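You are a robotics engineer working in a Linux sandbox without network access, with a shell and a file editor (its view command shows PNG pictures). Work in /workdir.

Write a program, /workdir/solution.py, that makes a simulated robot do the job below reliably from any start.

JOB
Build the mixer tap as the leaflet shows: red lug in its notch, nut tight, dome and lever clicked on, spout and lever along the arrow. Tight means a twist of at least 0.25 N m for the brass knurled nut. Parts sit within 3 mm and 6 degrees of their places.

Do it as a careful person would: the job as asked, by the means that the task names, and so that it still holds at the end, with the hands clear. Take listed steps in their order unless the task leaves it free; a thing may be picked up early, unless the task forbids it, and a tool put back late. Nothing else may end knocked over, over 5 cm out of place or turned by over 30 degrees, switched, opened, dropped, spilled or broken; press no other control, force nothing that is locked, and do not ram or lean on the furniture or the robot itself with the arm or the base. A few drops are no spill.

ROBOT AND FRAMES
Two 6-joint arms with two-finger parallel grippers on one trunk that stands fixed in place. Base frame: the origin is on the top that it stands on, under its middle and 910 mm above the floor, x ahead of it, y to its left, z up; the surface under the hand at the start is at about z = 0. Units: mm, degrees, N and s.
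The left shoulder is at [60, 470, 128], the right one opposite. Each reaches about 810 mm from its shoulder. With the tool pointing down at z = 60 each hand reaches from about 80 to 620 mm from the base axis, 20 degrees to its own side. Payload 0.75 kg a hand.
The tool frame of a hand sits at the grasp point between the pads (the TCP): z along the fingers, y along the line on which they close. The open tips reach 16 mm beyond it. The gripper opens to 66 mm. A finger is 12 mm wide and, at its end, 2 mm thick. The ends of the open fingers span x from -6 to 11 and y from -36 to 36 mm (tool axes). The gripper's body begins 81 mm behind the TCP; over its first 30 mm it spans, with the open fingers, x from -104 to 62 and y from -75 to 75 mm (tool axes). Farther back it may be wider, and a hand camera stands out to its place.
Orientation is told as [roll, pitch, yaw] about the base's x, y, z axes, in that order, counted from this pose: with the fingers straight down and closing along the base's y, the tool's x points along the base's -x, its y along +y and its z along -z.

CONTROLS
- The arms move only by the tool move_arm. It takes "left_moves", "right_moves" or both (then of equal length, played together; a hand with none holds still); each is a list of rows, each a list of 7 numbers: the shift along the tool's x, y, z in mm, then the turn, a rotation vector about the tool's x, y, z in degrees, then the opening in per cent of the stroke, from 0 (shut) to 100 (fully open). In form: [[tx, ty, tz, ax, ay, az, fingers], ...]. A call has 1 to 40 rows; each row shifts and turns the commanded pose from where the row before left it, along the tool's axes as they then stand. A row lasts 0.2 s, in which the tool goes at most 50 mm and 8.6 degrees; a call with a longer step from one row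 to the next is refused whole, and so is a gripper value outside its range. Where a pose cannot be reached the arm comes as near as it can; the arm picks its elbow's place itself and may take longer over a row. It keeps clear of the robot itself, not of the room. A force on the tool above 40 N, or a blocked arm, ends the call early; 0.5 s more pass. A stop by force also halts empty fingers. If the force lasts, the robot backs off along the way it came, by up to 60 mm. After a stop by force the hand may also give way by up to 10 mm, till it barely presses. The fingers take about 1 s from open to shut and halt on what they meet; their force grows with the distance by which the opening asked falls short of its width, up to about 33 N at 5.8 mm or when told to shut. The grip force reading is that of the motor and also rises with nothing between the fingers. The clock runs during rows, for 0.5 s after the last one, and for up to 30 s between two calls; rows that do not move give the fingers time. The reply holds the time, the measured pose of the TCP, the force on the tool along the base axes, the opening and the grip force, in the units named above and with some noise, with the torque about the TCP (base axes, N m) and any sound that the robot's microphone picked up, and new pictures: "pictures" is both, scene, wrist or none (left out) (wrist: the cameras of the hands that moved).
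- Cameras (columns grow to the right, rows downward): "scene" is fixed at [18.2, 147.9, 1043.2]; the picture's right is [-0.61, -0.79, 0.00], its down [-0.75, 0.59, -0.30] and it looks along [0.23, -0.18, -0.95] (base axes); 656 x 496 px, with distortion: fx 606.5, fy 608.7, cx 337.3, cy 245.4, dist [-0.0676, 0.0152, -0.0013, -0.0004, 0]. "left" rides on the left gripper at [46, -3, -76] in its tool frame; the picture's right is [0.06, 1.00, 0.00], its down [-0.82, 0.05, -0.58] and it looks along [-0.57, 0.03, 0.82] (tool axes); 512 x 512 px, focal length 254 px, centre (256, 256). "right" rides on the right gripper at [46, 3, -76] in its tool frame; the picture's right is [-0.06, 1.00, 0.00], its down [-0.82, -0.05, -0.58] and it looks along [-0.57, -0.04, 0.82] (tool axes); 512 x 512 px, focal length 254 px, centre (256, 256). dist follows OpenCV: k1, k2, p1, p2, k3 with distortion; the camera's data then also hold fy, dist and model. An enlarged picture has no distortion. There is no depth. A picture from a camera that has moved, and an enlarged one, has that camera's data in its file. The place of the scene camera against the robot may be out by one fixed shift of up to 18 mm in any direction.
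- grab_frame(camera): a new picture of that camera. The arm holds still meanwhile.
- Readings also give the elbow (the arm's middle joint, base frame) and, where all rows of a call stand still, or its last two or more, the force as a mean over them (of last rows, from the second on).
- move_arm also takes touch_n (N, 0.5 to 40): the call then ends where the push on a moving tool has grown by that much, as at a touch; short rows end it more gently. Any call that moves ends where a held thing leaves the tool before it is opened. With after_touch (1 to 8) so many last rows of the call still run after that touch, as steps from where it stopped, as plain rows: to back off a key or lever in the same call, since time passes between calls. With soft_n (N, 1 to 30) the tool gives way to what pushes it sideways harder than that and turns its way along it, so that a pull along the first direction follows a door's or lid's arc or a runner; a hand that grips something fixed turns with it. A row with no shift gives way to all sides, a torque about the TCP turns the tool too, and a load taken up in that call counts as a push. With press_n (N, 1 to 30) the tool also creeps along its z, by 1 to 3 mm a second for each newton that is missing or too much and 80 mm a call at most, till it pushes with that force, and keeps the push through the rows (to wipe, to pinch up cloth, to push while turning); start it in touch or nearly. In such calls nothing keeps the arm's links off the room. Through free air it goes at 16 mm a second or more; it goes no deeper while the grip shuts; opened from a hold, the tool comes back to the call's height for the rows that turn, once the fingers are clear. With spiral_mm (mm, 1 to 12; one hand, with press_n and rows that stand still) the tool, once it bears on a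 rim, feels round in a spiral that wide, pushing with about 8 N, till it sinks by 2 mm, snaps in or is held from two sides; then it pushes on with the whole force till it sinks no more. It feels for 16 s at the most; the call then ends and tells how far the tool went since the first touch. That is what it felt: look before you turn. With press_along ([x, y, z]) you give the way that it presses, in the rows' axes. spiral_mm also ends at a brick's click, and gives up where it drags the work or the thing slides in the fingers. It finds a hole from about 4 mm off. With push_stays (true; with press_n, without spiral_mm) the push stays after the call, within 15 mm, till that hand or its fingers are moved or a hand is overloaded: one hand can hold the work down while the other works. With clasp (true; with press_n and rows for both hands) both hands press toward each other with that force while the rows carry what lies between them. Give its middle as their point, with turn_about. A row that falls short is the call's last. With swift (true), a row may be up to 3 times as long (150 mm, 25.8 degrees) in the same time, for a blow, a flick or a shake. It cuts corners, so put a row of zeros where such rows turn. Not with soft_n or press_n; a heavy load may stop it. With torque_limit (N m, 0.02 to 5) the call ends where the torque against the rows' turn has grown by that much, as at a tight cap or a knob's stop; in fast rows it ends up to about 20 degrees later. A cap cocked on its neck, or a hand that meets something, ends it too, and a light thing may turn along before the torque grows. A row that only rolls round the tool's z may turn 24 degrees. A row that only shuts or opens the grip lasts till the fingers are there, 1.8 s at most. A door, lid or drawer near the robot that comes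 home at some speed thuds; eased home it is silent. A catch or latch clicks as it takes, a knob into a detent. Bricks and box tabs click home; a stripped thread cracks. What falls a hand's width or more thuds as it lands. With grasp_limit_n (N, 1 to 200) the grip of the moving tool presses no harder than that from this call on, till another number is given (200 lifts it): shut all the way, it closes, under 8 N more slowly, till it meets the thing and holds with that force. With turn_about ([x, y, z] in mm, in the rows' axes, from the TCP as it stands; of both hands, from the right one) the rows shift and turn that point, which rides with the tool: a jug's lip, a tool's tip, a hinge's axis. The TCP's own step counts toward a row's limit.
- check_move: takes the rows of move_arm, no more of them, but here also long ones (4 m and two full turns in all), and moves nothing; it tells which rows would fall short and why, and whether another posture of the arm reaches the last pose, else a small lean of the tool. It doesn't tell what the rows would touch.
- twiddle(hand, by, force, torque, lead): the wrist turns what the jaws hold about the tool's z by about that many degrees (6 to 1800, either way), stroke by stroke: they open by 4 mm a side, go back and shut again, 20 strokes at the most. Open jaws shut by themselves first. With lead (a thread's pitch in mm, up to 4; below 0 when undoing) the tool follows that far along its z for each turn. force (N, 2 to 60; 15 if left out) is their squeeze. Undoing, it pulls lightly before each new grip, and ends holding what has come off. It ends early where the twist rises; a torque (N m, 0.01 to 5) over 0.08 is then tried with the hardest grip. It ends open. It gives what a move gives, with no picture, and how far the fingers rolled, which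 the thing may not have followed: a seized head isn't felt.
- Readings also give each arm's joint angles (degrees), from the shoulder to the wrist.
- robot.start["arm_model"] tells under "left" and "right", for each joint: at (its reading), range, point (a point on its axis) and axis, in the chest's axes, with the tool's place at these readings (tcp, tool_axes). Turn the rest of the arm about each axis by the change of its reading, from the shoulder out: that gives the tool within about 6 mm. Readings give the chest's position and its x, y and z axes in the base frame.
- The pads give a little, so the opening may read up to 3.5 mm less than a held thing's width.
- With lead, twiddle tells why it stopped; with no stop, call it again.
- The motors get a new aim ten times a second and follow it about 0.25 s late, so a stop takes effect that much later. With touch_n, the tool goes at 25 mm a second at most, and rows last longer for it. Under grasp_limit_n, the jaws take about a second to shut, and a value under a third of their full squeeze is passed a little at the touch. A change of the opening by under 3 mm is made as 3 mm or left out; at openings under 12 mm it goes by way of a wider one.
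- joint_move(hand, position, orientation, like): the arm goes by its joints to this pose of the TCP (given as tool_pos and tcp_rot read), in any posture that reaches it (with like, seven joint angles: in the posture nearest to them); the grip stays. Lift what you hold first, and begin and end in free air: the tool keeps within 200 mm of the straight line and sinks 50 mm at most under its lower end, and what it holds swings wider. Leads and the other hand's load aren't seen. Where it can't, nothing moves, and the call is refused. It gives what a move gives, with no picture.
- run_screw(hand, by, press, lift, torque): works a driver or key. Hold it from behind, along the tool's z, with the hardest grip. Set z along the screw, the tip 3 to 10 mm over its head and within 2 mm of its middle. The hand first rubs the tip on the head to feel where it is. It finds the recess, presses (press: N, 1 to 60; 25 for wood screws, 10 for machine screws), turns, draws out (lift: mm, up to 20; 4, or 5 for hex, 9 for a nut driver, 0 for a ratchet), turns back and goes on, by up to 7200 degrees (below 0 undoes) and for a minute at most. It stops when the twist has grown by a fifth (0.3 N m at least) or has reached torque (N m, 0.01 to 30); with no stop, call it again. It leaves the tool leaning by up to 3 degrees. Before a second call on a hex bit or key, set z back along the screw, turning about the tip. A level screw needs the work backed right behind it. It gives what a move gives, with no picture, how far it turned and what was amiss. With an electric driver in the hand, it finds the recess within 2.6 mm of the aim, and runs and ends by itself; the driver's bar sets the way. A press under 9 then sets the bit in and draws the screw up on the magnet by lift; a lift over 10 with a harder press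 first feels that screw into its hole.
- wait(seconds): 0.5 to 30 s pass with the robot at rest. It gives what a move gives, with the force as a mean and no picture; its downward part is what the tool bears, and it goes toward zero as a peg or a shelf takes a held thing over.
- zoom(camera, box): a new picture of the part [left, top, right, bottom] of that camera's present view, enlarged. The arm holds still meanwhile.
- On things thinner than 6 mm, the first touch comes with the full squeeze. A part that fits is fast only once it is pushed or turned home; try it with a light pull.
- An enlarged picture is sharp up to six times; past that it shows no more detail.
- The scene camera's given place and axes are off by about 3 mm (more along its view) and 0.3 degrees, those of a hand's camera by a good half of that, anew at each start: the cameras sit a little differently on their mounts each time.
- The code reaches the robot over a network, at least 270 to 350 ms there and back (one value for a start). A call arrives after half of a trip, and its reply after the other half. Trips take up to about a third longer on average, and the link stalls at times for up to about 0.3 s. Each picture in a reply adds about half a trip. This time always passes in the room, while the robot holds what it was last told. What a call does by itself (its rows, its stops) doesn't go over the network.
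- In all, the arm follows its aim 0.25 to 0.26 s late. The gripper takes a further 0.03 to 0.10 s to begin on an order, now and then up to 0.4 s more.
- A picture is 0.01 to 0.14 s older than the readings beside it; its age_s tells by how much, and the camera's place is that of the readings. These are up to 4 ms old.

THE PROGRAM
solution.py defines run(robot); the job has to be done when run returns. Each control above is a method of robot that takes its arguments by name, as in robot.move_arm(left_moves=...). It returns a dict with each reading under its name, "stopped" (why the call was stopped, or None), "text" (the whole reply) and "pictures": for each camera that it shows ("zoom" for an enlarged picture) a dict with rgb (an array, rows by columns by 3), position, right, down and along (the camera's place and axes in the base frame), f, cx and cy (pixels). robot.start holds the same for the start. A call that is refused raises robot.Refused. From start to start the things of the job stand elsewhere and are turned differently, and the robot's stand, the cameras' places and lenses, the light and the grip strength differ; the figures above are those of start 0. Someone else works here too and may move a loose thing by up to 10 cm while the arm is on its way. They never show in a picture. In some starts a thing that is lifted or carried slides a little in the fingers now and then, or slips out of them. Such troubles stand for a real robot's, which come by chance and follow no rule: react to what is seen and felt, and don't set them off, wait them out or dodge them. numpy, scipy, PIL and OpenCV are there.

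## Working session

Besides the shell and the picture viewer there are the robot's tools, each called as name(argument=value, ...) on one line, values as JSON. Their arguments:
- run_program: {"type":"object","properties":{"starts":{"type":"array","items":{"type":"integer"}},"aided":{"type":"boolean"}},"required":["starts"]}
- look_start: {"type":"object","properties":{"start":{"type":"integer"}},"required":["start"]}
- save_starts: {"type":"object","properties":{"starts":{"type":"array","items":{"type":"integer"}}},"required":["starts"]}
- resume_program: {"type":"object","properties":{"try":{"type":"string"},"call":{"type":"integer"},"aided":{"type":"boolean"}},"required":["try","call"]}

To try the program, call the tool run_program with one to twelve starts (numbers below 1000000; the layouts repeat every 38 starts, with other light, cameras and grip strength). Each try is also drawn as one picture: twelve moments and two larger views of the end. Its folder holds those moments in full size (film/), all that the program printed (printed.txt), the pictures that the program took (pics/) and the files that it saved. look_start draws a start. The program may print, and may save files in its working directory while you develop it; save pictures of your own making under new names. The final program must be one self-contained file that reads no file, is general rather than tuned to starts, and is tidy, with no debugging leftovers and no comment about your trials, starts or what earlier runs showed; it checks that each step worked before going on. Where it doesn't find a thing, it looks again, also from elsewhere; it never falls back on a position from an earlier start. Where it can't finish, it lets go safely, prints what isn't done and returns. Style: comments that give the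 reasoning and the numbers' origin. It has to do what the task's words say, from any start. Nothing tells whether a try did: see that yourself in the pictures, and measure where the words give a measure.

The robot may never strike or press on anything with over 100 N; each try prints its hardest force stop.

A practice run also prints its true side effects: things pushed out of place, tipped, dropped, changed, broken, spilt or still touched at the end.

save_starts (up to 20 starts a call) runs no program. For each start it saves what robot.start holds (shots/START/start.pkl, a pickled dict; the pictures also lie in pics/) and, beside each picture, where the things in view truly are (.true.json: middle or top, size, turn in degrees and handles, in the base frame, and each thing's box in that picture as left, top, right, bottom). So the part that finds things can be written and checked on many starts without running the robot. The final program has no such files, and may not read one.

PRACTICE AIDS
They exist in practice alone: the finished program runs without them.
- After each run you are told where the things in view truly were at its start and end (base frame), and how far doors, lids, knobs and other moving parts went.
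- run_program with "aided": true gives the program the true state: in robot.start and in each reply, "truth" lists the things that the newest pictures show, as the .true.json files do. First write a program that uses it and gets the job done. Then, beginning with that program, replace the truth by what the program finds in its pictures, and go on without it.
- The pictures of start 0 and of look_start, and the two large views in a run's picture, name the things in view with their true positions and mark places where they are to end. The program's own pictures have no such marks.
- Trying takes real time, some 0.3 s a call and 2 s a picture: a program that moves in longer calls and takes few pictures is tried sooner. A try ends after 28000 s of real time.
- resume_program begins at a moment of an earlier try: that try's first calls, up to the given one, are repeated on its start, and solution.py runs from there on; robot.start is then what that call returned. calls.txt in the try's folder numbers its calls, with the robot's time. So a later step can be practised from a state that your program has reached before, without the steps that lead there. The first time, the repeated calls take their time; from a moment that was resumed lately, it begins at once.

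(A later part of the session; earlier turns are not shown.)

```bash
cd /workdir; cat src/a_geo.py src/b_shape.py src/c_fit.py
```

```text
import copy
import itertools
import re
from collections import namedtuple

import cv2
import numpy as np
from scipy.optimize import least_squares
from scipy.spatial.distance import cdist
from scipy.spatial.transform import Rotation

# ---------------------------------------------------------------------------------------------
# Poses: 4 x 4 matrices, millimetres and degrees
# ---------------------------------------------------------------------------------------------
X, Y, Z = np.eye(3)


def unit(v):
    v = np.asarray(v, float)
    return v / np.maximum(np.linalg.norm(v, axis=-1, keepdims=True), 1e-12)


def frame(origin=(0, 0, 0), axes=None):
    pose = np.eye(4)
    pose[:3, 3] = origin
    if axes is not None:
        pose[:3, :3] = axes
    return pose


def shift(x=0.0, y=0.0, z=0.0):
    return frame((x, y, z))


def turn(axis, degrees=1.0):
    """Turn about an axis through the origin; the axis's length scales the angle."""
    return frame(axes=Rotation.from_rotvec(np.multiply(axis, degrees), degrees=True).as_matrix())


def inv(pose):
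    return frame(-pose[:3, :3].T @ pose[:3, 3], pose[:3, :3].T)


def carry(pose, points):
    return np.asarray(points, float) @ pose[:3, :3].T + pose[:3, 3]


def rotvec(pose):
    return Rotation.from_matrix(pose[:3, :3]).as_rotvec(degrees=True)


def twist(six):
    """Pose of a shift (first three numbers) and a rotation vector (last three)."""
    return frame(six[:3]) @ turn(six[3:])


def untwist(pose):
    return np.r_[pose[:3, 3], rotvec(pose)]


def wrap(degrees):
    return (degrees + 180.0) % 360.0 - 180.0


def bearing(v):
    return np.degrees(np.arctan2(v[1], v[0]))


def heading(degrees):
    return np.array([np.cos(np.radians(degrees)), np.sin(np.radians(degrees)), 0.0])


def angle_between(a, b):
    return np.degrees(np.arccos(np.clip(unit(a) @ unit(b), -1, 1)))


def frame_zx(origin, z, x):
    """Frame with this z axis whose x axis comes as near to the given one as it can."""
    z = unit(z)
    y = unit(np.cross(z, x))
    return frame(origin, np.column_stack([np.cross(y, z), y, z]))


def tilt(pose):
    return angle_between(pose[:3, 2], Z)


def yaw(pose):
    return bearing(pose[:3, 0])


# ---------------------------------------------------------------------------------------------
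# Shapes: they tell which edges a camera sees, and which lines of sight they block
# ---------------------------------------------------------------------------------------------
SKIN = 0.3  # solids are thinned by this much, so that they do not hide their own edges


def _span(start, along, low, high):
    """Stretch of t in which start + t * along lies between low and high."""
    along = np.where(np.abs(along) < 1e-9, 1e-9, along)
    a, b = (low - start) / along, (high - start) / along
    return np.minimum(a, b), np.maximum(a, b)


def _span_round(start, along, radius):
    """Stretch of t in which the line lies within the radius of the z axis."""
    a = np.maximum((along[:, :2] ** 2).sum(1), 1e-12)
    b = (start[:, :2] * along[:, :2]).sum(1)
    disc = b * b - a * ((start[:, :2] ** 2).sum(1) - radius ** 2)
    root = np.sqrt(np.maximum(disc, 0))
    return np.where(disc > 0, (-b - root) / a, 9.0), np.where(disc > 0, (-b + root) / a, -9.0)


def _outside(excess):
    """Signed distance to a solid, from how far a point lies beyond each pair of its faces."""
    return np.linalg.norm(np.maximum(excess, 0), axis=-1) + np.minimum(excess.max(-1), 0)


def _line(a, b, step):
    n = max(1, int(round(np.linalg.norm(b - a) / step)))
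    return a + np.outer((np.arange(n) + 0.5) / n, b - a), np.tile(unit(b - a), (n, 1))


class Lathe:
    """Body of revolution about z. The outer and inner walls are rows of (radius, z, weight)
    from the foot up; the weight tells how surely the crease at that place shows in a picture."""

    def __init__(self, outer, inner=(), at=None, outline=1.0):
        self.at = np.eye(4) if at is None else at
        self.outline = outline
        outer, inner = np.array(outer, float), np.array(inner, float).reshape(-1, 3)
        if not len(inner):
            inner = np.array([(0, outer[0, 1], 0), (0, outer[-1, 1], 0)])
        self.walls = len(outer) - 1
        self.loop = np.vstack([outer, inner[::-1]])
        run = np.roll(self.loop[:, :2], -1, 0) - self.loop[:, :2]
        self.normals = unit(np.column_stack([run[:, 1], -run[:, 0]]))
        levels = np.unique(self.loop[:, 1])
        self.rings = []
        for low, high in zip(levels, levels[1:]):
            ends = [low + 1e-3, high - 1e-3]
            self.rings.append((low + SKIN, high - SKIN,
                               np.interp(ends, inner[:, 1], inner[:, 0], 0, 0).max(),
                               np.interp(ends, outer[:, 1], outer[:, 0]).min()))

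    def edges(self, eye, step):
        for i, (r, z, weight) in enumerate(self.loop):
            if r == 0:
                continue
            n = max(12, int(2 * np.pi * r / step))
            phi = (np.arange(n) + 0.5) * 2 * np.pi / n
            out = np.column_stack([np.cos(phi), np.sin(phi), np.zeros(n)])
            points = r * out + z * Z
            before, after = (((nr * out + nz * Z) * (eye - points)).sum(1) > 0
                             for nr, nz in self.normals[[i - 1, i]])
            weights = np.where(before & after, weight,
                               np.where(before | after, max(weight, self.outline / 2), 0))
            yield points, np.cross(Z, out), weights
            nr, nz = self.normals[i]
            if i < self.walls and nr > 0.1:
                graze = (nr * r + nz * (z - eye[2])) / (nr * max(np.hypot(*eye[:2]), 1e-6))
                r2, z2 = self.loop[i + 1, :2]
                if abs(graze) < 1 and abs(z2 - z) > step / 2:
                    for sign in (1, -1):
                        side = heading(bearing(eye) + sign * np.degrees(np.arccos(graze)))
                        points, tangents = _line(r * side + z * Z, r2 * side + z2 * Z, step)
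                        yield points, tangents, np.full(len(points), self.outline)

    def hides(self, points, eye):
        along = eye - points
        hidden = np.zeros(len(points), bool)
        for low, high, bore, radius in self.rings:
            if high > low:
                a, b = _span(points[:, 2], along[:, 2], low, high)
                c, d = _span_round(points, along, radius - SKIN)
                a, b = np.maximum(np.maximum(a, c), 0), np.minimum(np.minimum(b, d), 1)
                c, d = _span_round(points, along, bore + SKIN if bore else 0)
                hidden |= (a < b) & ((a < c) | (b > d))
        return hidden

    def distance(self, points):
        low, high = self.loop[:, 1].min(), self.loop[:, 1].max()
        return _outside(np.stack([np.hypot(points[..., 0], points[..., 1]) - self.loop[:, 0].max(),
                                  np.abs(points[..., 2] - (low + high) / 2) - (high - low) / 2], -1))

    def skin(self):
        radii, levels = self.loop[:self.walls + 1, :2].T
        return [np.interp(z, levels, radii) * heading(a) + z * Z for a in range(0, 360, 45)
                for z in np.linspace(levels[0], levels[-1], 2 + int(np.ptp(levels) / 35))]


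class Box:
    """Box between two corners."""

    def __init__(self, low, high, weight=1.0, at=None):
        self.at = np.eye(4) if at is None else at
        self.corners, self.weight = np.array([low, high], float), weight

    def edges(self, eye, step):
        facing = np.array([eye < self.corners[0], eye > self.corners[1]])
        for k in range(3):
            i, j = (k + 1) % 3, (k + 2) % 3
            for si, sj in ((0, 0), (0, 1), (1, 0), (1, 1)):
                if facing[si, i] or facing[sj, j]:
                    ends = self.corners.copy()
                    ends[:, i], ends[:, j] = self.corners[si, i], self.corners[sj, j]
                    points, tangents = _line(*ends, step)
                    crease = facing[si, i] and facing[sj, j]
                    yield points, tangents, np.full(len(points), self.weight * (1 - 0.3 * crease))

    def hides(self, points, eye):
        a, b = _span(points, eye - points, self.corners[0] + SKIN, self.corners[1] - SKIN)
        return np.maximum(a.max(1), 0) < np.minimum(b.min(1), 1)

    def distance(self, points):
        return _outside(np.abs(points - self.corners.mean(0)) - np.ptp(self.corners, axis=0) / 2)

    def skin(self):
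        return list(itertools.product(*self.corners.T))


class Wire:
    """A chain of edges that hides nothing. With a face, it is a mark seen from that side only."""

    def __init__(self, corners, weight=1.0, face=None):
        self.at = np.eye(4)
        self.corners, self.weight, self.face = np.array(corners, float), weight, face

    def edges(self, eye, step):
        if self.face is None or (eye - self.corners[0]) @ self.face > 0:
            for a, b in zip(self.corners, self.corners[1:]):
                points, tangents = _line(a, b, step)
                yield points, tangents, np.full(len(points), self.weight)

    def hides(self, points, eye):
        return np.zeros(len(points), bool)

    def distance(self, points):
        return np.full(points.shape[:-1], np.inf)

    def skin(self):
        return list(self.corners[:1])


def placed(shapes, pose):
    """The same shapes, set at this pose."""
    shapes = [copy.copy(shape) for shape in shapes]
    for shape in shapes:
        shape.at = pose @ shape.at
    return shapes


def skin_of(shapes):
    """Some points all over the surface."""
    return np.vstack([carry(shape.at, shape.skin()) for shape in shapes])


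def clear_of(shapes, points):
    """Each point's distance from the nearest of the shapes; below 0 inside."""
    return np.min([shape.distance(carry(inv(shape.at), points)) for shape in shapes], 0)


def hidden_by(shapes, points, eye):
    hidden = np.zeros(len(points), bool)
    for shape in shapes:
        back = inv(shape.at)
        hidden |= shape.hides(carry(back, points), carry(back, eye))
    return hidden


def seen_edges(shapes, eye, step):
    """Points on the edges that are seen from the eye, with their tangents, their weights and the
    numbers of their shapes."""
    found = [(carry(shape.at, p), t @ shape.at[:3, :3].T, w, np.full(len(w), k))
             for k, shape in enumerate(shapes) for p, t, w in shape.edges(carry(inv(shape.at), eye), step)]
    points, tangents, weights, owners = (np.concatenate(part) for part in zip(*found))
    keep = weights > 0
    keep[keep] = ~hidden_by(shapes, points[keep], eye)
    return points[keep], tangents[keep], weights[keep], owners[keep]


# ---------------------------------------------------------------------------------------------
# Pictures, and fitting a shape's edges to them
# ---------------------------------------------------------------------------------------------
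def sample(image, pixels):
    """Image values at pixel coordinates; a pixel's middle is half a unit from its corner."""
    at = (pixels - 0.5).astype(np.float32)
    return cv2.remap(image, at[..., 0], at[..., 1], cv2.INTER_LINEAR,
                     borderMode=cv2.BORDER_REPLICATE)


class View:
    """A pinhole picture. pose is the camera's (x right, y down, z ahead); free marks the pixels
    that the fingers do not cover."""

    def __init__(self, picture, pose=None):
        self.rgb, self.f = picture["rgb"], float(picture["f"])
        self.centre = np.array([picture["cx"], picture["cy"]], float)
        self.size = np.array(self.rgb.shape[1::-1])
        self.pose = pose if pose is not None else frame_zx(
            picture["position"], picture["along"], picture["right"])
        self.free = np.ones(self.rgb.shape[:2], np.uint8)
        self.slopes = {}

    def project(self, points):
        local = carry(inv(self.pose), points)
        return self.centre + self.f * local[..., :2] / np.maximum(local[..., 2:], 1.0)

    def rays(self, pixels):
        flat = (np.asarray(pixels, float) - self.centre) / self.f
        return np.concatenate([flat, np.ones_like(flat[..., :1])], -1) @ self.pose[:3, :3].T

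    def on_level(self, pixels, z):
        rays = self.rays(pixels)
        return self.pose[:3, 3] + rays * (z - self.pose[2, 3]) / np.minimum(rays[..., 2:], -1e-3)

    def shows(self, pixels):
        at = np.clip(pixels, 0, self.size - 1).astype(int)
        inside = ((pixels > 2) & (pixels < self.size - 2)).all(-1)
        return inside & (self.free[at[..., 1], at[..., 0]] > 0)

    def without(self, shapes):
        """The same picture with these placed shapes masked, 4 mm generous."""
        view = copy.copy(self)
        view.free = self.free.copy()
        for shape in shapes:
            points = (skin_of([shape])[:, None] + 4 * np.vstack([np.eye(3), -np.eye(3)])).reshape(-1, 3)
            if carry(inv(self.pose), points)[:, 2].min() > 20:
                cv2.fillConvexPoly(view.free, cv2.convexHull(self.project(points).astype(np.int32)), 0)
        return view

    def slope(self, blur):
        """Gradients of the logarithm of each colour: alike in light and in shadow. The 25 grey
        levels added keep the grain of dark places small."""
        if blur not in self.slopes:
            smooth = cv2.GaussianBlur(np.log(self.rgb.astype(np.float32) + 25), (0, 0), blur)
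            self.slopes[blur] = [cv2.Sobel(smooth, -1, k, 1 - k, scale=2.5 * blur / 8)
                                 for k in (1, 0)]
        return self.slopes[blur]

    def edge_evidence(self, pixels, normals, blur):
        """0 to 1: how clearly an edge runs across these normals. The steps in the wood's grain
        are about 0.02 to 0.05 in the logarithm, those at a part's rim mostly over 0.15."""
        gx, gy = (sample(g, pixels) for g in self.slope(blur))
        nx, ny = normals[..., :1], normals[..., 1:]
        across, along = (np.sqrt((g ** 2).mean(-1)) for g in (gx * nx + gy * ny, gx * ny - gy * nx))
        step = np.maximum(across - 1.5 * along, 0)
        return step, step ** 2 / (step ** 2 + 0.09 ** 2)


class Fit:
    """A fitted pose; the share of the edges in view that was found (score; weakest is that of the
    shape that fits worst); their length (seen, mm) and their share of all edges that face the
    cameras (shown); and the covariance of a shift and turn in the shapes' own axes."""

    def __init__(self, pose, score=0.0, weakest=0.0, seen=0.0, shown=0.0, cov=None):
        self.pose, self.score, self.weakest, self.seen = pose, score, weakest, seen
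        self.cov = np.eye(6) * 1e4 if cov is None else cov
        # For ranking: a blade laid along some straight edge lacks its hub, a scrap in view says little.
        self.merit = np.sqrt(score * weakest * shown)


def _search_lines(shapes, pose, view, reach, step, others):
    """Edges that lie within reach (mm) to either side of the shape's edges. Gives their offsets
    (mm) and strengths, each line's weight, how a twist of the pose moves it, the size of a
    pixel there and the number of its shape; and the weight of all lines, in view or not."""
    camera = inv(pose) @ view.pose
    eye = camera[:3, 3]
    points, tangents, weights, owners = seen_edges(shapes, eye, step)
    there = carry(pose, points)
    pixels = view.project(there)
    keep = view.shows(pixels) & ((points - eye) @ camera[:3, 2] > 20)
    keep &= ~hidden_by(others, there, view.pose[:3, 3])
    if keep.sum() < 4:
        return None
    across = np.cross(unit(points - eye), tangents)
    weights = weights * np.linalg.norm(across, axis=1)
    points, pixels, across = points[keep], pixels[keep], unit(across[keep])
    in_picture = across @ camera[:3, :2]
    scale = view.f / ((points - eye) @ camera[:3, 2]) / np.linalg.norm(in_picture, axis=1)
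    normals = unit(in_picture)
    wide = max(reach * np.median(scale), 2.5)
    blur = 0.9 if wide < 14 else 1.6 if wide < 40 else 2.8
    gap = blur * 0.7
    offsets = np.arange(-np.ceil(wide / gap) - 1, np.ceil(wide / gap) + 2) * gap
    spots = pixels[:, None] + offsets[:, None] * normals[:, None]
    size, evidence = view.edge_evidence(spots, normals[:, None], blur)
    left, mid, right = size[:, :-2], size[:, 1:-1], size[:, 2:]
    strength = evidence[:, 1:-1] * ((mid > left) & (mid >= right) & view.shows(spots[:, 1:-1]))
    peak = offsets[1:-1] + gap * np.clip(
        (right - left) / np.maximum(2 * (2 * mid - left - right), 1e-6), -0.5, 0.5)
    best = np.argsort(-strength, 1)[:, :5]
    moves = np.hstack([across, np.radians(np.cross(points, across))])
    return (np.take_along_axis(peak, best, 1) / scale[:, None],
            np.take_along_axis(strength, best, 1), weights[keep], moves, 1 / scale, owners[keep], weights)


def fit_shape(shapes, views, start, cov, reach=6.0, step=2.0, others=(), guesses=24, slack=0.12):
    """Fit the pose of the shapes to the views, from a start that is up to reach (mm) off.

    cov is the doubt in the start, as a covariance of a shift and turn in the shapes' axes.
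    others are placed shapes that may stand in the way; slack (mm) is how far views may disagree.
    Each search line keeps several edges; many guesses settle among them, the best one goes on."""
    firm = np.linalg.inv(cov)
    random = np.random.default_rng(0)
    pose, result = start, Fit(start)
    reaches = [reach]
    while reaches[-1] > max(1.0, 4 * slack):
        reaches.append(reaches[-1] / 2.2)
    for reach in reaches + reaches[-1:]:
        lines = [_search_lines(shapes, pose, view, reach, step, others) for view in views]
        lines = [found for found in lines if found is not None]
        if not lines:
            return Fit(pose)
        offset, strength, weight, moves, pixel, owner, whole = (np.concatenate(part) for part in zip(*lines))
        shown = weight.sum() / whole.sum() * len(lines) / len(views)
        # Errors are shared along an edge, so about 12 mm of it count as one measurement.
        weight = weight * step / 12.0
        pull = untwist(inv(pose) @ start)
        loose = firm + (moves.T * weight) @ moves / weight.sum() * 6 / (reach * 0.6) ** 2
        trials = random.multivariate_normal(np.zeros(6), np.linalg.inv(loose),
                                            guesses if reach > 1.0 else 1)
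        trials[0] = 0
        for blur in np.geomspace(reach / 3, reach / 8, 6):
            sigma = np.hypot(np.hypot(blur, slack), 0.45 * pixel)
            miss = offset - (trials @ moves.T)[..., None]
            like = strength * np.exp(-0.5 * (miss / sigma[:, None]) ** 2)
            total = like.sum(-1)
            trust = weight / sigma ** 2 / (total + 0.3)
            normal = (moves.T * (trust * total)[:, None]) @ moves + firm
            push = (trust * (like * miss).sum(-1)) @ moves + (pull - trials) @ firm
            merit = (np.log(np.minimum(total, 1) + 0.3) @ weight
                     - 0.5 * (((trials - pull) @ firm) * (trials - pull)).sum(1))
            trials = trials + np.linalg.solve(normal, push[..., None])[..., 0]
        best = np.argmax(merit)
        pose = pose @ twist(trials[best])
        found, lengths = (12.0 * np.bincount(owner, w) for w in (like[best].max(-1) * weight, weight))
        score = found.sum() / lengths.sum()
        weakest = np.min(found / np.maximum(lengths, 1), where=lengths > 80, initial=score)
        result = Fit(pose, score, weakest, lengths.sum(), shown, np.linalg.inv(normal[best]))
        result.parts=[(round(float(a/max(b,1)),2),int(b)) for a,b in zip(found,lengths)]  #DBG
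    return result
```

```bash
cd /workdir; cat src/d_arm.py src/e_parts.py src/f_calib.py
```

```text
# ---------------------------------------------------------------------------------------------
# The arms
# ---------------------------------------------------------------------------------------------
DOWN = frame(axes=np.diag([-1.0, 1.0, -1.0]))  # the tool's axes at roll = pitch = yaw = 0
STROKE = 66.0
WRIST_TO_TOOL = np.array([[0.0, 0, 1], [0, 1, 0], [-1, 0, 0]])


def _about(k, degrees):
    c, s = np.cos(np.radians(degrees)), np.sin(np.radians(degrees))
    i, j = (k + 1) % 3, (k + 2) % 3
    axes = np.eye(3)
    axes[i, i], axes[i, j], axes[j, i], axes[j, j] = c, -s, s, c
    return axes


class Linkage:
    """Kinematics of one arm, from the robot's arm model: waist, shoulder, elbow and a wrist
    whose three axes meet. The left arm's waist and rolls count the other way round."""

    MOVING = [0, 1, 3, 4, 5, 6]  # the model's third joint is fixed

    def __init__(self, model, chest):
        points = np.array(model["point"], float) + chest
        self.shoulder, elbow, wrist = points[1], points[3], points[5]
        self.upper = np.linalg.norm(elbow - self.shoulder)
        self.fore = np.linalg.norm(wrist - elbow)
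        self.hand = np.linalg.norm(np.add(model["tcp"], chest) - wrist)
        self.crank = angle_between(elbow - self.shoulder, Z) * np.sign(
            np.cross(Z, elbow - self.shoulder) @ model["axis"][1]) - model["at"][1]
        self.sense = np.sign(model["axis"][0][2])
        self.limits = np.array(model["range"], float)[self.MOVING].T

    def joints(self, q):
        """Elbow, wrist and the tool's pose."""
        plane = _about(2, self.sense * q[0])
        elbow = self.shoulder + self.upper * (plane @ _about(1, q[1] + self.crank))[:, 2]
        fore = plane @ _about(1, q[1] + q[2] - 90)
        wrist = elbow + self.fore * fore[:, 0]
        axes = fore @ _about(0, self.sense * q[3]) @ _about(1, q[4]) @ _about(0, self.sense * q[5])
        return elbow, wrist, frame(wrist + self.hand * axes[:, 0], axes @ WRIST_TO_TOOL)

    def tool(self, q):
        return self.joints(q)[2]

    def solve(self, pose, near=None):
        """Joint angles for a pose, limits aside, or None beyond reach. The wrist bends downward,
        unless angles are given to stay near to."""
        out = pose[:3, 3] - self.hand * pose[:3, 2] - self.shoulder
        span = np.linalg.norm(out)
        if not abs(self.upper - self.fore) + 1 < span < self.upper + self.fore - 1:
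            return None
        lift = np.arccos((span ** 2 + self.upper ** 2 - self.fore ** 2) / (2 * span * self.upper))
        bend = np.arccos((span ** 2 - self.upper ** 2 - self.fore ** 2) / (2 * self.fore * self.upper))
        lean = angle_between(out, Z) - np.degrees(lift)
        q = np.array([self.sense * bearing(out), lean - self.crank, np.degrees(bend) + self.crank])
        rest = (_about(2, bearing(out)) @ _about(1, q[1] + q[2] - 90)).T @ pose[:3, :3] @ WRIST_TO_TOOL.T
        ways = [np.r_[q, self.sense * bearing((-s * rest[2, 0], s * rest[1, 0])),
                      s * angle_between(rest[:, 0], X),
                      self.sense * bearing((s * rest[0, 2], s * rest[0, 1]))] for s in (1, -1)]
        if near is None:
            return ways[0]
        return min((near + wrap(way - near) for way in ways), key=lambda way: np.abs(way - near).sum())

    def margin(self, q):
        """Degrees to the nearest joint limit."""
        return -1.0 if q is None else min((q - self.limits[0]).min(), (self.limits[1] - q).min())


def steps_along(poses, speed, spin):
    """Shifts and turns, as move_arm takes them, that lead through the poses in straight lines."""
    steps = []
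    for a, b in zip(poses, poses[1:]):
        way = untwist(inv(a) @ b)
        n = int(max(np.linalg.norm(way[:3]) / speed, np.linalg.norm(way[3:]) / spin)) + 1
        steps += [np.r_[carry(turn(way[3:], -k / n), way[:3]), way[3:]] / n for k in range(n)]
    return steps


def finger_edges(gap):
    """Outline of the fingers as the hand's camera sees it, in the tool's axes. The corners were
    triangulated from pictures at several openings."""
    wires = []
    for side in (1, -1):
        back, nose, tip, heel, root = [(x, side * (gap / 2 + y), z) for x, y, z in (
            (19.5, 25.9, -39), (8.25, 1.9, 16), (8.25, 0, 15.9), (-1.5, 0, 15.8), (-27.5, 7.9, -55))]
        wires += [Wire([back, nose]), Wire([tip, heel], 2.0), Wire([heel, root])]
    return wires


class Trouble(Exception):
    """A step has gone wrong; it may be tried again."""


class Missing(Trouble):
    """The thing of this name is not where it should be."""


class Lost(Exception):
    """The job cannot go on."""


class Hand:
    """One arm with its gripper and camera. All poses are true ones: the joints' zero errors and
    the camera's seat, once measured, are applied to the readings and taken off the commands."""

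    # A joint stays behind its command, by friction. These degrees are a good half of what small
    # moves show: the rest creeps away, and too much would make the corrections overshoot.
    DRAG = np.array([0.08, 0.38, 0.22, 0.05, 0.08, 0.05])

    def __init__(self, robot, name):
        self.robot, self.name = robot, name
        self.side = 1 if name == "left" else -1
        self.links = Linkage(robot.start["arm_model"][name], robot.start["chest position"][2] * Z)
        self.park = self.links.solve(shift(300, 470 * self.side, 300) @ DOWN)
        self.zero = np.zeros(6)
        self.lag = np.zeros(6)
        self.opening = STROKE
        self.load = None  # name of the part in the fingers
        self.hold = None  # its pose in the tool's axes
        self.width = None  # its width between the pads
        self.snaps = 0  # how many were heard so far
        self.barred = []  # poses from which the robot has kept this arm, to spare itself
        self.read(robot.start)
        # The camera's place as the task gives it. A picture's stated pose is this one, carried by
        # the readings, plus a fixed error; so a picture also tells the readings of its moment.
        self.nominal = frame_zx((46.46, -2.78 * self.side, -76.1),
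                                (-0.574, 0.0343 * self.side, 0.8181), (0.0597 * self.side, 0.9982, 0))
        self.mount = self.nominal
        stated = View(robot.start["pictures"][name]).pose
        carried = self.links.tool(self.q) @ self.nominal
        self.stated_error = carried[:3, 3] - stated[:3, 3], carried[:3, :3] @ stated[:3, :3].T

    def read(self, reply):
        self.reply = reply
        self.gap = reply[self.name + "_finger_gap"]
        self.force = np.array(reply.get(self.name + "_mean force", reply[self.name + "_force"]))
        self.torque = np.array(reply[self.name + "_wrist_torque"])
        self.snaps += bool(re.search("heard:.*(snap|click)", reply["text"]))
        axes = Rotation.from_euler("xyz", reply[self.name + "_tcp_rot"], degrees=True).as_matrix()
        self.q = np.array(reply[self.name + "_joint angles"])[Linkage.MOVING]
        self._refine(frame(reply[self.name + "_tool_pos"], axes) @ DOWN)

    def _refine(self, pose):
        """The pose is read more finely than the joints (0.1 degree is 0.7 mm at arm's length)."""
        q = self.links.solve(pose, self.q)
        if q is not None and np.abs(q - self.q).max() < 2:
            self.q = q

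    @property
    def joints(self):
        return self.q + self.zero

    @property
    def pose(self):
        return self.links.tool(self.joints)

    def move(self, steps, **options):
        """Rows of shifts and turns, at the present opening. Gives the reason of a stop, or None."""
        rows = np.column_stack([steps, np.full(len(steps), 100 * self.opening / STROKE)])
        for part in np.array_split(rows, (len(rows) + 39) // 40):
            self.read(self.robot.move_arm(**{self.name + "_moves": part.tolist()}, **options))
            heard(self)  #DBG
            if self.reply["stopped"]:
                self.lag = np.zeros(6)
                return self.reply["stopped"]
        return None

    def follow(self, path, speed=35.0, spin=8.0, drag=DRAG, **options):
        """Go through these joint angles, speed mm and spin degrees a row at most. Each joint is
        told to go on by its drag. Gives True where a limit among the options ended the move."""
        here, lag, aims = self.q, self.lag, [self.q + self.lag]
        for q in path:
            way = q - self.zero - here
            lag = np.where(np.abs(way) > 0.07, np.sign(way) * drag, lag)
            here = q - self.zero
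            aims.append(here + lag)
        steps = steps_along([self.links.tool(q) for q in aims], speed, spin)
        stopped = self.move(steps + [np.zeros(6)], **options)
        if stopped and not (options and "grew" in stopped):
            raise Trouble(stopped)
        if not stopped:
            self.lag = np.clip(aims[-1] - self.q, -self.DRAG, self.DRAG)
        goal = self.links.tool(path[-1])
        if "out of reach" in self.reply["text"] and np.linalg.norm(untwist(inv(goal) @ self.pose)) > 6:
            self.barred.append(goal)
            raise Trouble("the robot keeps its arm from going there")
        return bool(stopped)

    def line(self, goal, speed=10.0, **options):
        """Go to a pose in a straight line."""
        path = straight(self.links, self.joints, goal, speed, speed / 3)
        if path is None:
            raise Trouble("a pose is out of reach")
        return self.follow(path, speed * 1.6, min(speed / 2, 8), **options)

    def settle(self, goal, within=1.0, point=(0, 0, 0)):
        """Correct by the readings until a point that rides with the tool is where the goal has
        it. Height counts a third. The joints move in steps of up to 1 mm, so it may take tries.
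        A force beyond the joints' friction means that something is in the way."""
        for _ in range(8):
            miss = np.r_[(carry(self.pose, point) - carry(goal, point)) * [1, 1, 0.33],
                         0.7 * rotvec(inv(goal) @ self.pose)]
            if np.linalg.norm(miss) < within or np.linalg.norm(self.force) > 20:
                break
            self.line(goal, 6.0)

    def press(self, way, newtons, rows, turned=0.0, about=None, **options):
        """Push along a direction of the base frame, turning by so many degrees about that
        direction through a point, or through the TCP."""
        along = self.links.tool(self.q)[:3, :3].T @ way
        if about is not None:
            options["turn_about"] = carry(inv(self.pose), about).tolist()
        self.move([np.r_[0, 0, 0, along * turned / rows]] * rows, press_n=float(newtons),
                  press_along=along.tolist(), **options)
        self.lag = np.zeros(6)

    def grip(self, opening):
        self.opening = opening
        if self.move(np.zeros((3, 6))):
            self.move(np.zeros((3, 6)))  # a stop by force halts the fingers, and takes the load off

    def look(self, points=None, border=6.0):
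        """A picture; with points, an enlarged one that holds them and a border (mm) round them."""
        if points is None:
            return self.view(self.robot.grab_frame(camera=self.name)["pictures"][self.name])
        local = carry(inv(self.pose @ self.mount), points)
        local = np.vstack([local + border * way for way in (X, -X, Y, -Y, Z, -Z)])
        pixels = np.clip(256 + 254 * local[:, :2] / np.maximum(local[:, 2:], 20), 0, 512)
        half = int(np.clip(np.ptp(pixels, axis=0).max() / 2, 48, 256))
        u, v = np.clip((pixels.min(0) + pixels.max(0)) / 2, half, 512 - half).astype(int).tolist()
        box = [u - half, v - half, u + half, v + half]
        return self.view(self.robot.zoom(camera=self.name, box=box)["pictures"]["zoom"])

    def view(self, picture):
        stated = View(picture).pose
        offset, axes = self.stated_error
        self._refine(frame(stated[:3, 3] + offset, axes @ stated[:3, :3]) @ inv(self.nominal))
        view = View(picture, self.pose @ self.mount)
        view.hand, view.q = self, self.q
        for side in (1, -1):
            # Each finger's outline, 2 mm generous, continued out of the picture.
            outline = [(x, side * (self.gap / 2 + y), z) for x, y, z in (
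                (10, -2, 18), (21, 26, -37), (31, 26, -45), (31, 150, -45), (-60, 150, -70),
                (-60, 8, -70), (-28, 6, -55), (-3, -2, 17))]
            cv2.fillPoly(view.free, [view.project(carry(self.pose, outline)).astype(np.int32)], 0)
        return view


def straight(links, q, goal, speed, spin):
    """Joint angles along the straight line from the posture q to a pose, or None."""
    start = links.tool(q)
    way = untwist(inv(start) @ goal)
    n = int(max(np.linalg.norm(way[:3]) / speed, np.linalg.norm(way[3:]) / spin)) + 1
    path = [q]
    for k in range(1, n + 1):
        path.append(links.solve(start @ twist(way * k / n), path[-1]))
        if links.margin(path[-1]) < 0:
            return None
    return path[1:]


def swing(links, q, goal, speed=28.0, spin=7.0):
    """Joint angles of an even move of all joints, in steps that fit into one row each."""
    poses = [links.tool(q + (goal - q) * k / 8) for k in range(9)]
    steps = np.array([untwist(inv(a) @ b) for a, b in zip(poses, poses[1:])])
    n = int(8.5 * max(np.linalg.norm(steps[:, :3], axis=1).max() / speed,
                      np.linalg.norm(steps[:, 3:], axis=1).max() / spin)) + 1
    return [q + (goal - q) * k / n for k in range(1, n + 1)]


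# ---------------------------------------------------------------------------------------------
# The parts, as measured in enlarged pictures from several sides. Each has its origin in the
# middle of its underside and its z along the tap's axis; arrow, spout and blade point along x.
# ---------------------------------------------------------------------------------------------
def dot(x, y, z, radius):
    return Wire([(x, y, z) + radius * heading(a) for a in range(0, 361, 45)], 2.0, face=Z)


ARROW = [(x, y - 45.4, 0) for x, y in ((115.5, -3.8), (145, -3.8), (145, -13.7), (165.5, 0),
                                       (145, 13.7), (145, 3.8), (115.5, 3.8), (115.5, -3.8))]
TUBE = shift(26, 0, 28.3) @ turn(Y, 90 - 24.9)  # the spout's tube runs along this z
NOZZLE = 185.3  # from the ring's axis
SHEET = turn(Y, 28)  # the leaflet leans back
SHAPES = {
    # The block's origin is on its top, under the brass body; the notch looks along -y.
    "block": [Box((-60, -80, -36.5), (180, 80, 0)), Wire(ARROW, 1.5, face=Z),
              Lathe([(29, 0, .5), (29, 7.2, .7), (27.5, 8.6, .5), (22, 8.61, .5)]),
              Lathe([(22, 8.6, 0), (22, 16.6, .8), (22, 52.8, .8), (22, 64, .3), (21, 65, .5),
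                     (21, 92.2, .7), (20.2, 93, .3)],
                    [(0, 8.6, 0), (0, 64.2, 0), (19, 64.21, .5), (19, 93, 1)])],
    "spout": [Lathe([(27.2, 0, 1), (27.2, 54, 1)], [(22.7, 0, 1.2), (22.7, 54, 1.2)], outline=.7),
              Lathe([(9.7, 0, 0), (9.7, 162, 0)], at=TUBE, outline=.7),
              Lathe([(11.4, 69.5, .8), (11.4, 77.2, .4), (12.7, 79.2, .4), (12.7, 112.7, .8),
                     (9.6, 115.7, .8)], at=shift(NOZZLE), outline=.7)],
    # Barrel with its blue foot, collar, square stem, red lug and the red stripe over it.
    "cartridge": [Lathe([(17.6, 0, .7), (17.6, 12, 1.5), (17.6, 39, .3), (16.6, 40, .3)]),
                  Lathe([(12.1, 40, .6), (12.1, 47.2, .3), (11.3, 48, .3)]),
                  Box((-4.5, -4.5, 48), (4.5, 4.5, 65.2), 1.2),
                  Box((-3.5, -21, 21.5), (3.5, -17, 27.8), 1.5),
                  Box((-2, -17.9, 27.8), (2, -12, 40.3), 1.5)],
    "nut": [Lathe([(24.2, 0, 1), (24.35, 27.4, .6), (23.75, 28, 1)],
                  [(21.9, 0, 1), (21.9, 24.5, 0), (13.45, 24.51, .6), (13.45, 27.5, .7),
                   (13.95, 28, 1)], outline=.7)],
    "dome": [Lathe([(27.6, 0, .7), (27.5, 44, 0), (27.3, 46.2, 0), (23.5, 52.6, 0), (16.01, 54.5, 0)],
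                   [(25.3, 0, 1), (25.3, 41.5, 0), (16, 49.5, .6), (16, 54.5, 1.5)], outline=.7)],
    "lever": [Lathe([(22.5, 0, .7), (22.5, 20.9, 1), (19.5, 24, .6)], outline=.4),
              Box((0, -9, -5.2), (76.4, 9, 0), at=shift(22, 0, 22.2) @ turn(Y, -12.1)),
              dot(8, 5, 24, 2.35), dot(8, -5, 24, 2.35)],
    # The leaflet with its printed grid. It may be found a column off, so the room that is kept
    # for it, with that under its fold, is 110 mm wider on either side.
    "leaflet": [Box((0, -210, 0), (3, 210, 300), at=SHEET)]
    + [Wire(carry(SHEET, [(0, y, 8), (0, y, 272)])) for y in range(-200, 201, 100)]
    + [Wire(carry(SHEET, [(0, -200, z), (0, 200, z)])) for z in (8, 140, 272)],
    "leaflet's room": [Box((-5, -320, 0), (3, 320, 300), at=SHEET), Box((45, -320, 0), (190, 320, 90))],
    "post": [Box((-20, -20, 0), (20, 20, 68))],  # of the spout's rest
}
SKINS = {name: skin_of(shapes) for name, shapes in SHAPES.items()}
BLOCK_TOP = 66.0


# ---------------------------------------------------------------------------------------------
# Calibration
# ---------------------------------------------------------------------------------------------
def doubt(mm, degrees, about=np.eye(4)):
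    """Covariance of a shape's shift and turn, from deviations in and about the axes of a frame
    that is given in the shape's own."""
    both = np.zeros((6, 6))
    both[:3, :3] = both[3:, 3:] = about[:3, :3]
    both[:3, 3:] = np.radians(np.cross(about[:3, 3], about[:3, :3].T).T)
    return both @ np.diag(np.r_[np.ones(3) * mm, np.ones(3) * degrees] ** 2) @ both.T


def seat_camera(hand, views):
    """The camera sits up to 3 mm off its nominal place; the open fingers in its pictures tell where."""
    bare = [copy.copy(view) for view in views]
    for view in bare:
        view.pose, view.free = hand.nominal, np.ones_like(view.free)
    fit = fit_shape(finger_edges(STROKE), bare, np.eye(4), doubt((1.6, 1.2, 1.8), 0.15), reach=4.5)
    log(hand.name, 'seat', untwist(fit.pose), round(fit.score, 2))  #DBG
    hand.mount = inv(fit.pose) @ hand.nominal


def zero_joints(hands, sightings, block):
    """Find the joints' zero errors and the block's pose from sightings: pairs of a view and the
    block's fit in it. Gives that pose and each sighting's miss, in standard deviations."""
    # The errors are large at the wrist only; the block may tip by 3 degrees over the board's edge.
    spread = np.r_[[50, 50, 4, 2.5, 2.5, 20], np.tile([0.7, 0.5, 0.5, 3, 3, 3], 2)]
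    seen = [(view, inv(view.pose) @ fit.pose,
             np.linalg.inv(np.linalg.cholesky(fit.cov + doubt((0.4, 0.4, 0.5), (0.25, 0.25, 0.15)))))
            for view, fit in sightings]

    def misses(p):
        back, zeros = inv(block @ twist(p[:6])), dict(zip(hands, p[6:].reshape(2, 6)))
        return np.concatenate([p / spread] + [
            whiten @ untwist(back @ view.hand.links.tool(view.q + zeros[view.hand]) @ view.hand.mount @ pose)
            for view, pose, whiten in seen])

    p = least_squares(misses, np.zeros(len(spread)), loss="soft_l1", f_scale=2.0).x
    for hand, zero in zip(hands, p[6:].reshape(2, 6)):
        hand.zero = zero
    return block @ twist(p[:6]), np.sqrt((misses(p)[len(p):].reshape(-1, 6) ** 2).mean(1))


def aimed(hand, target, distance, azimuth, slant, row=120):
    """Tool pose from which the camera sees the target in this row of its picture. The line of
    sight is slant degrees off straight down; the fingers lie toward the azimuth."""
    sight = turn(Z, azimuth) @ turn(Y, -slant)
    camera = sight @ turn(Y, -np.degrees(np.arctan((256 - row) / 254))) @ frame_zx((0, 0, 0), -Z, Y)
    camera[:3, 3] = target + distance * sight[:3, 2]
    return camera @ inv(hand.mount)
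```

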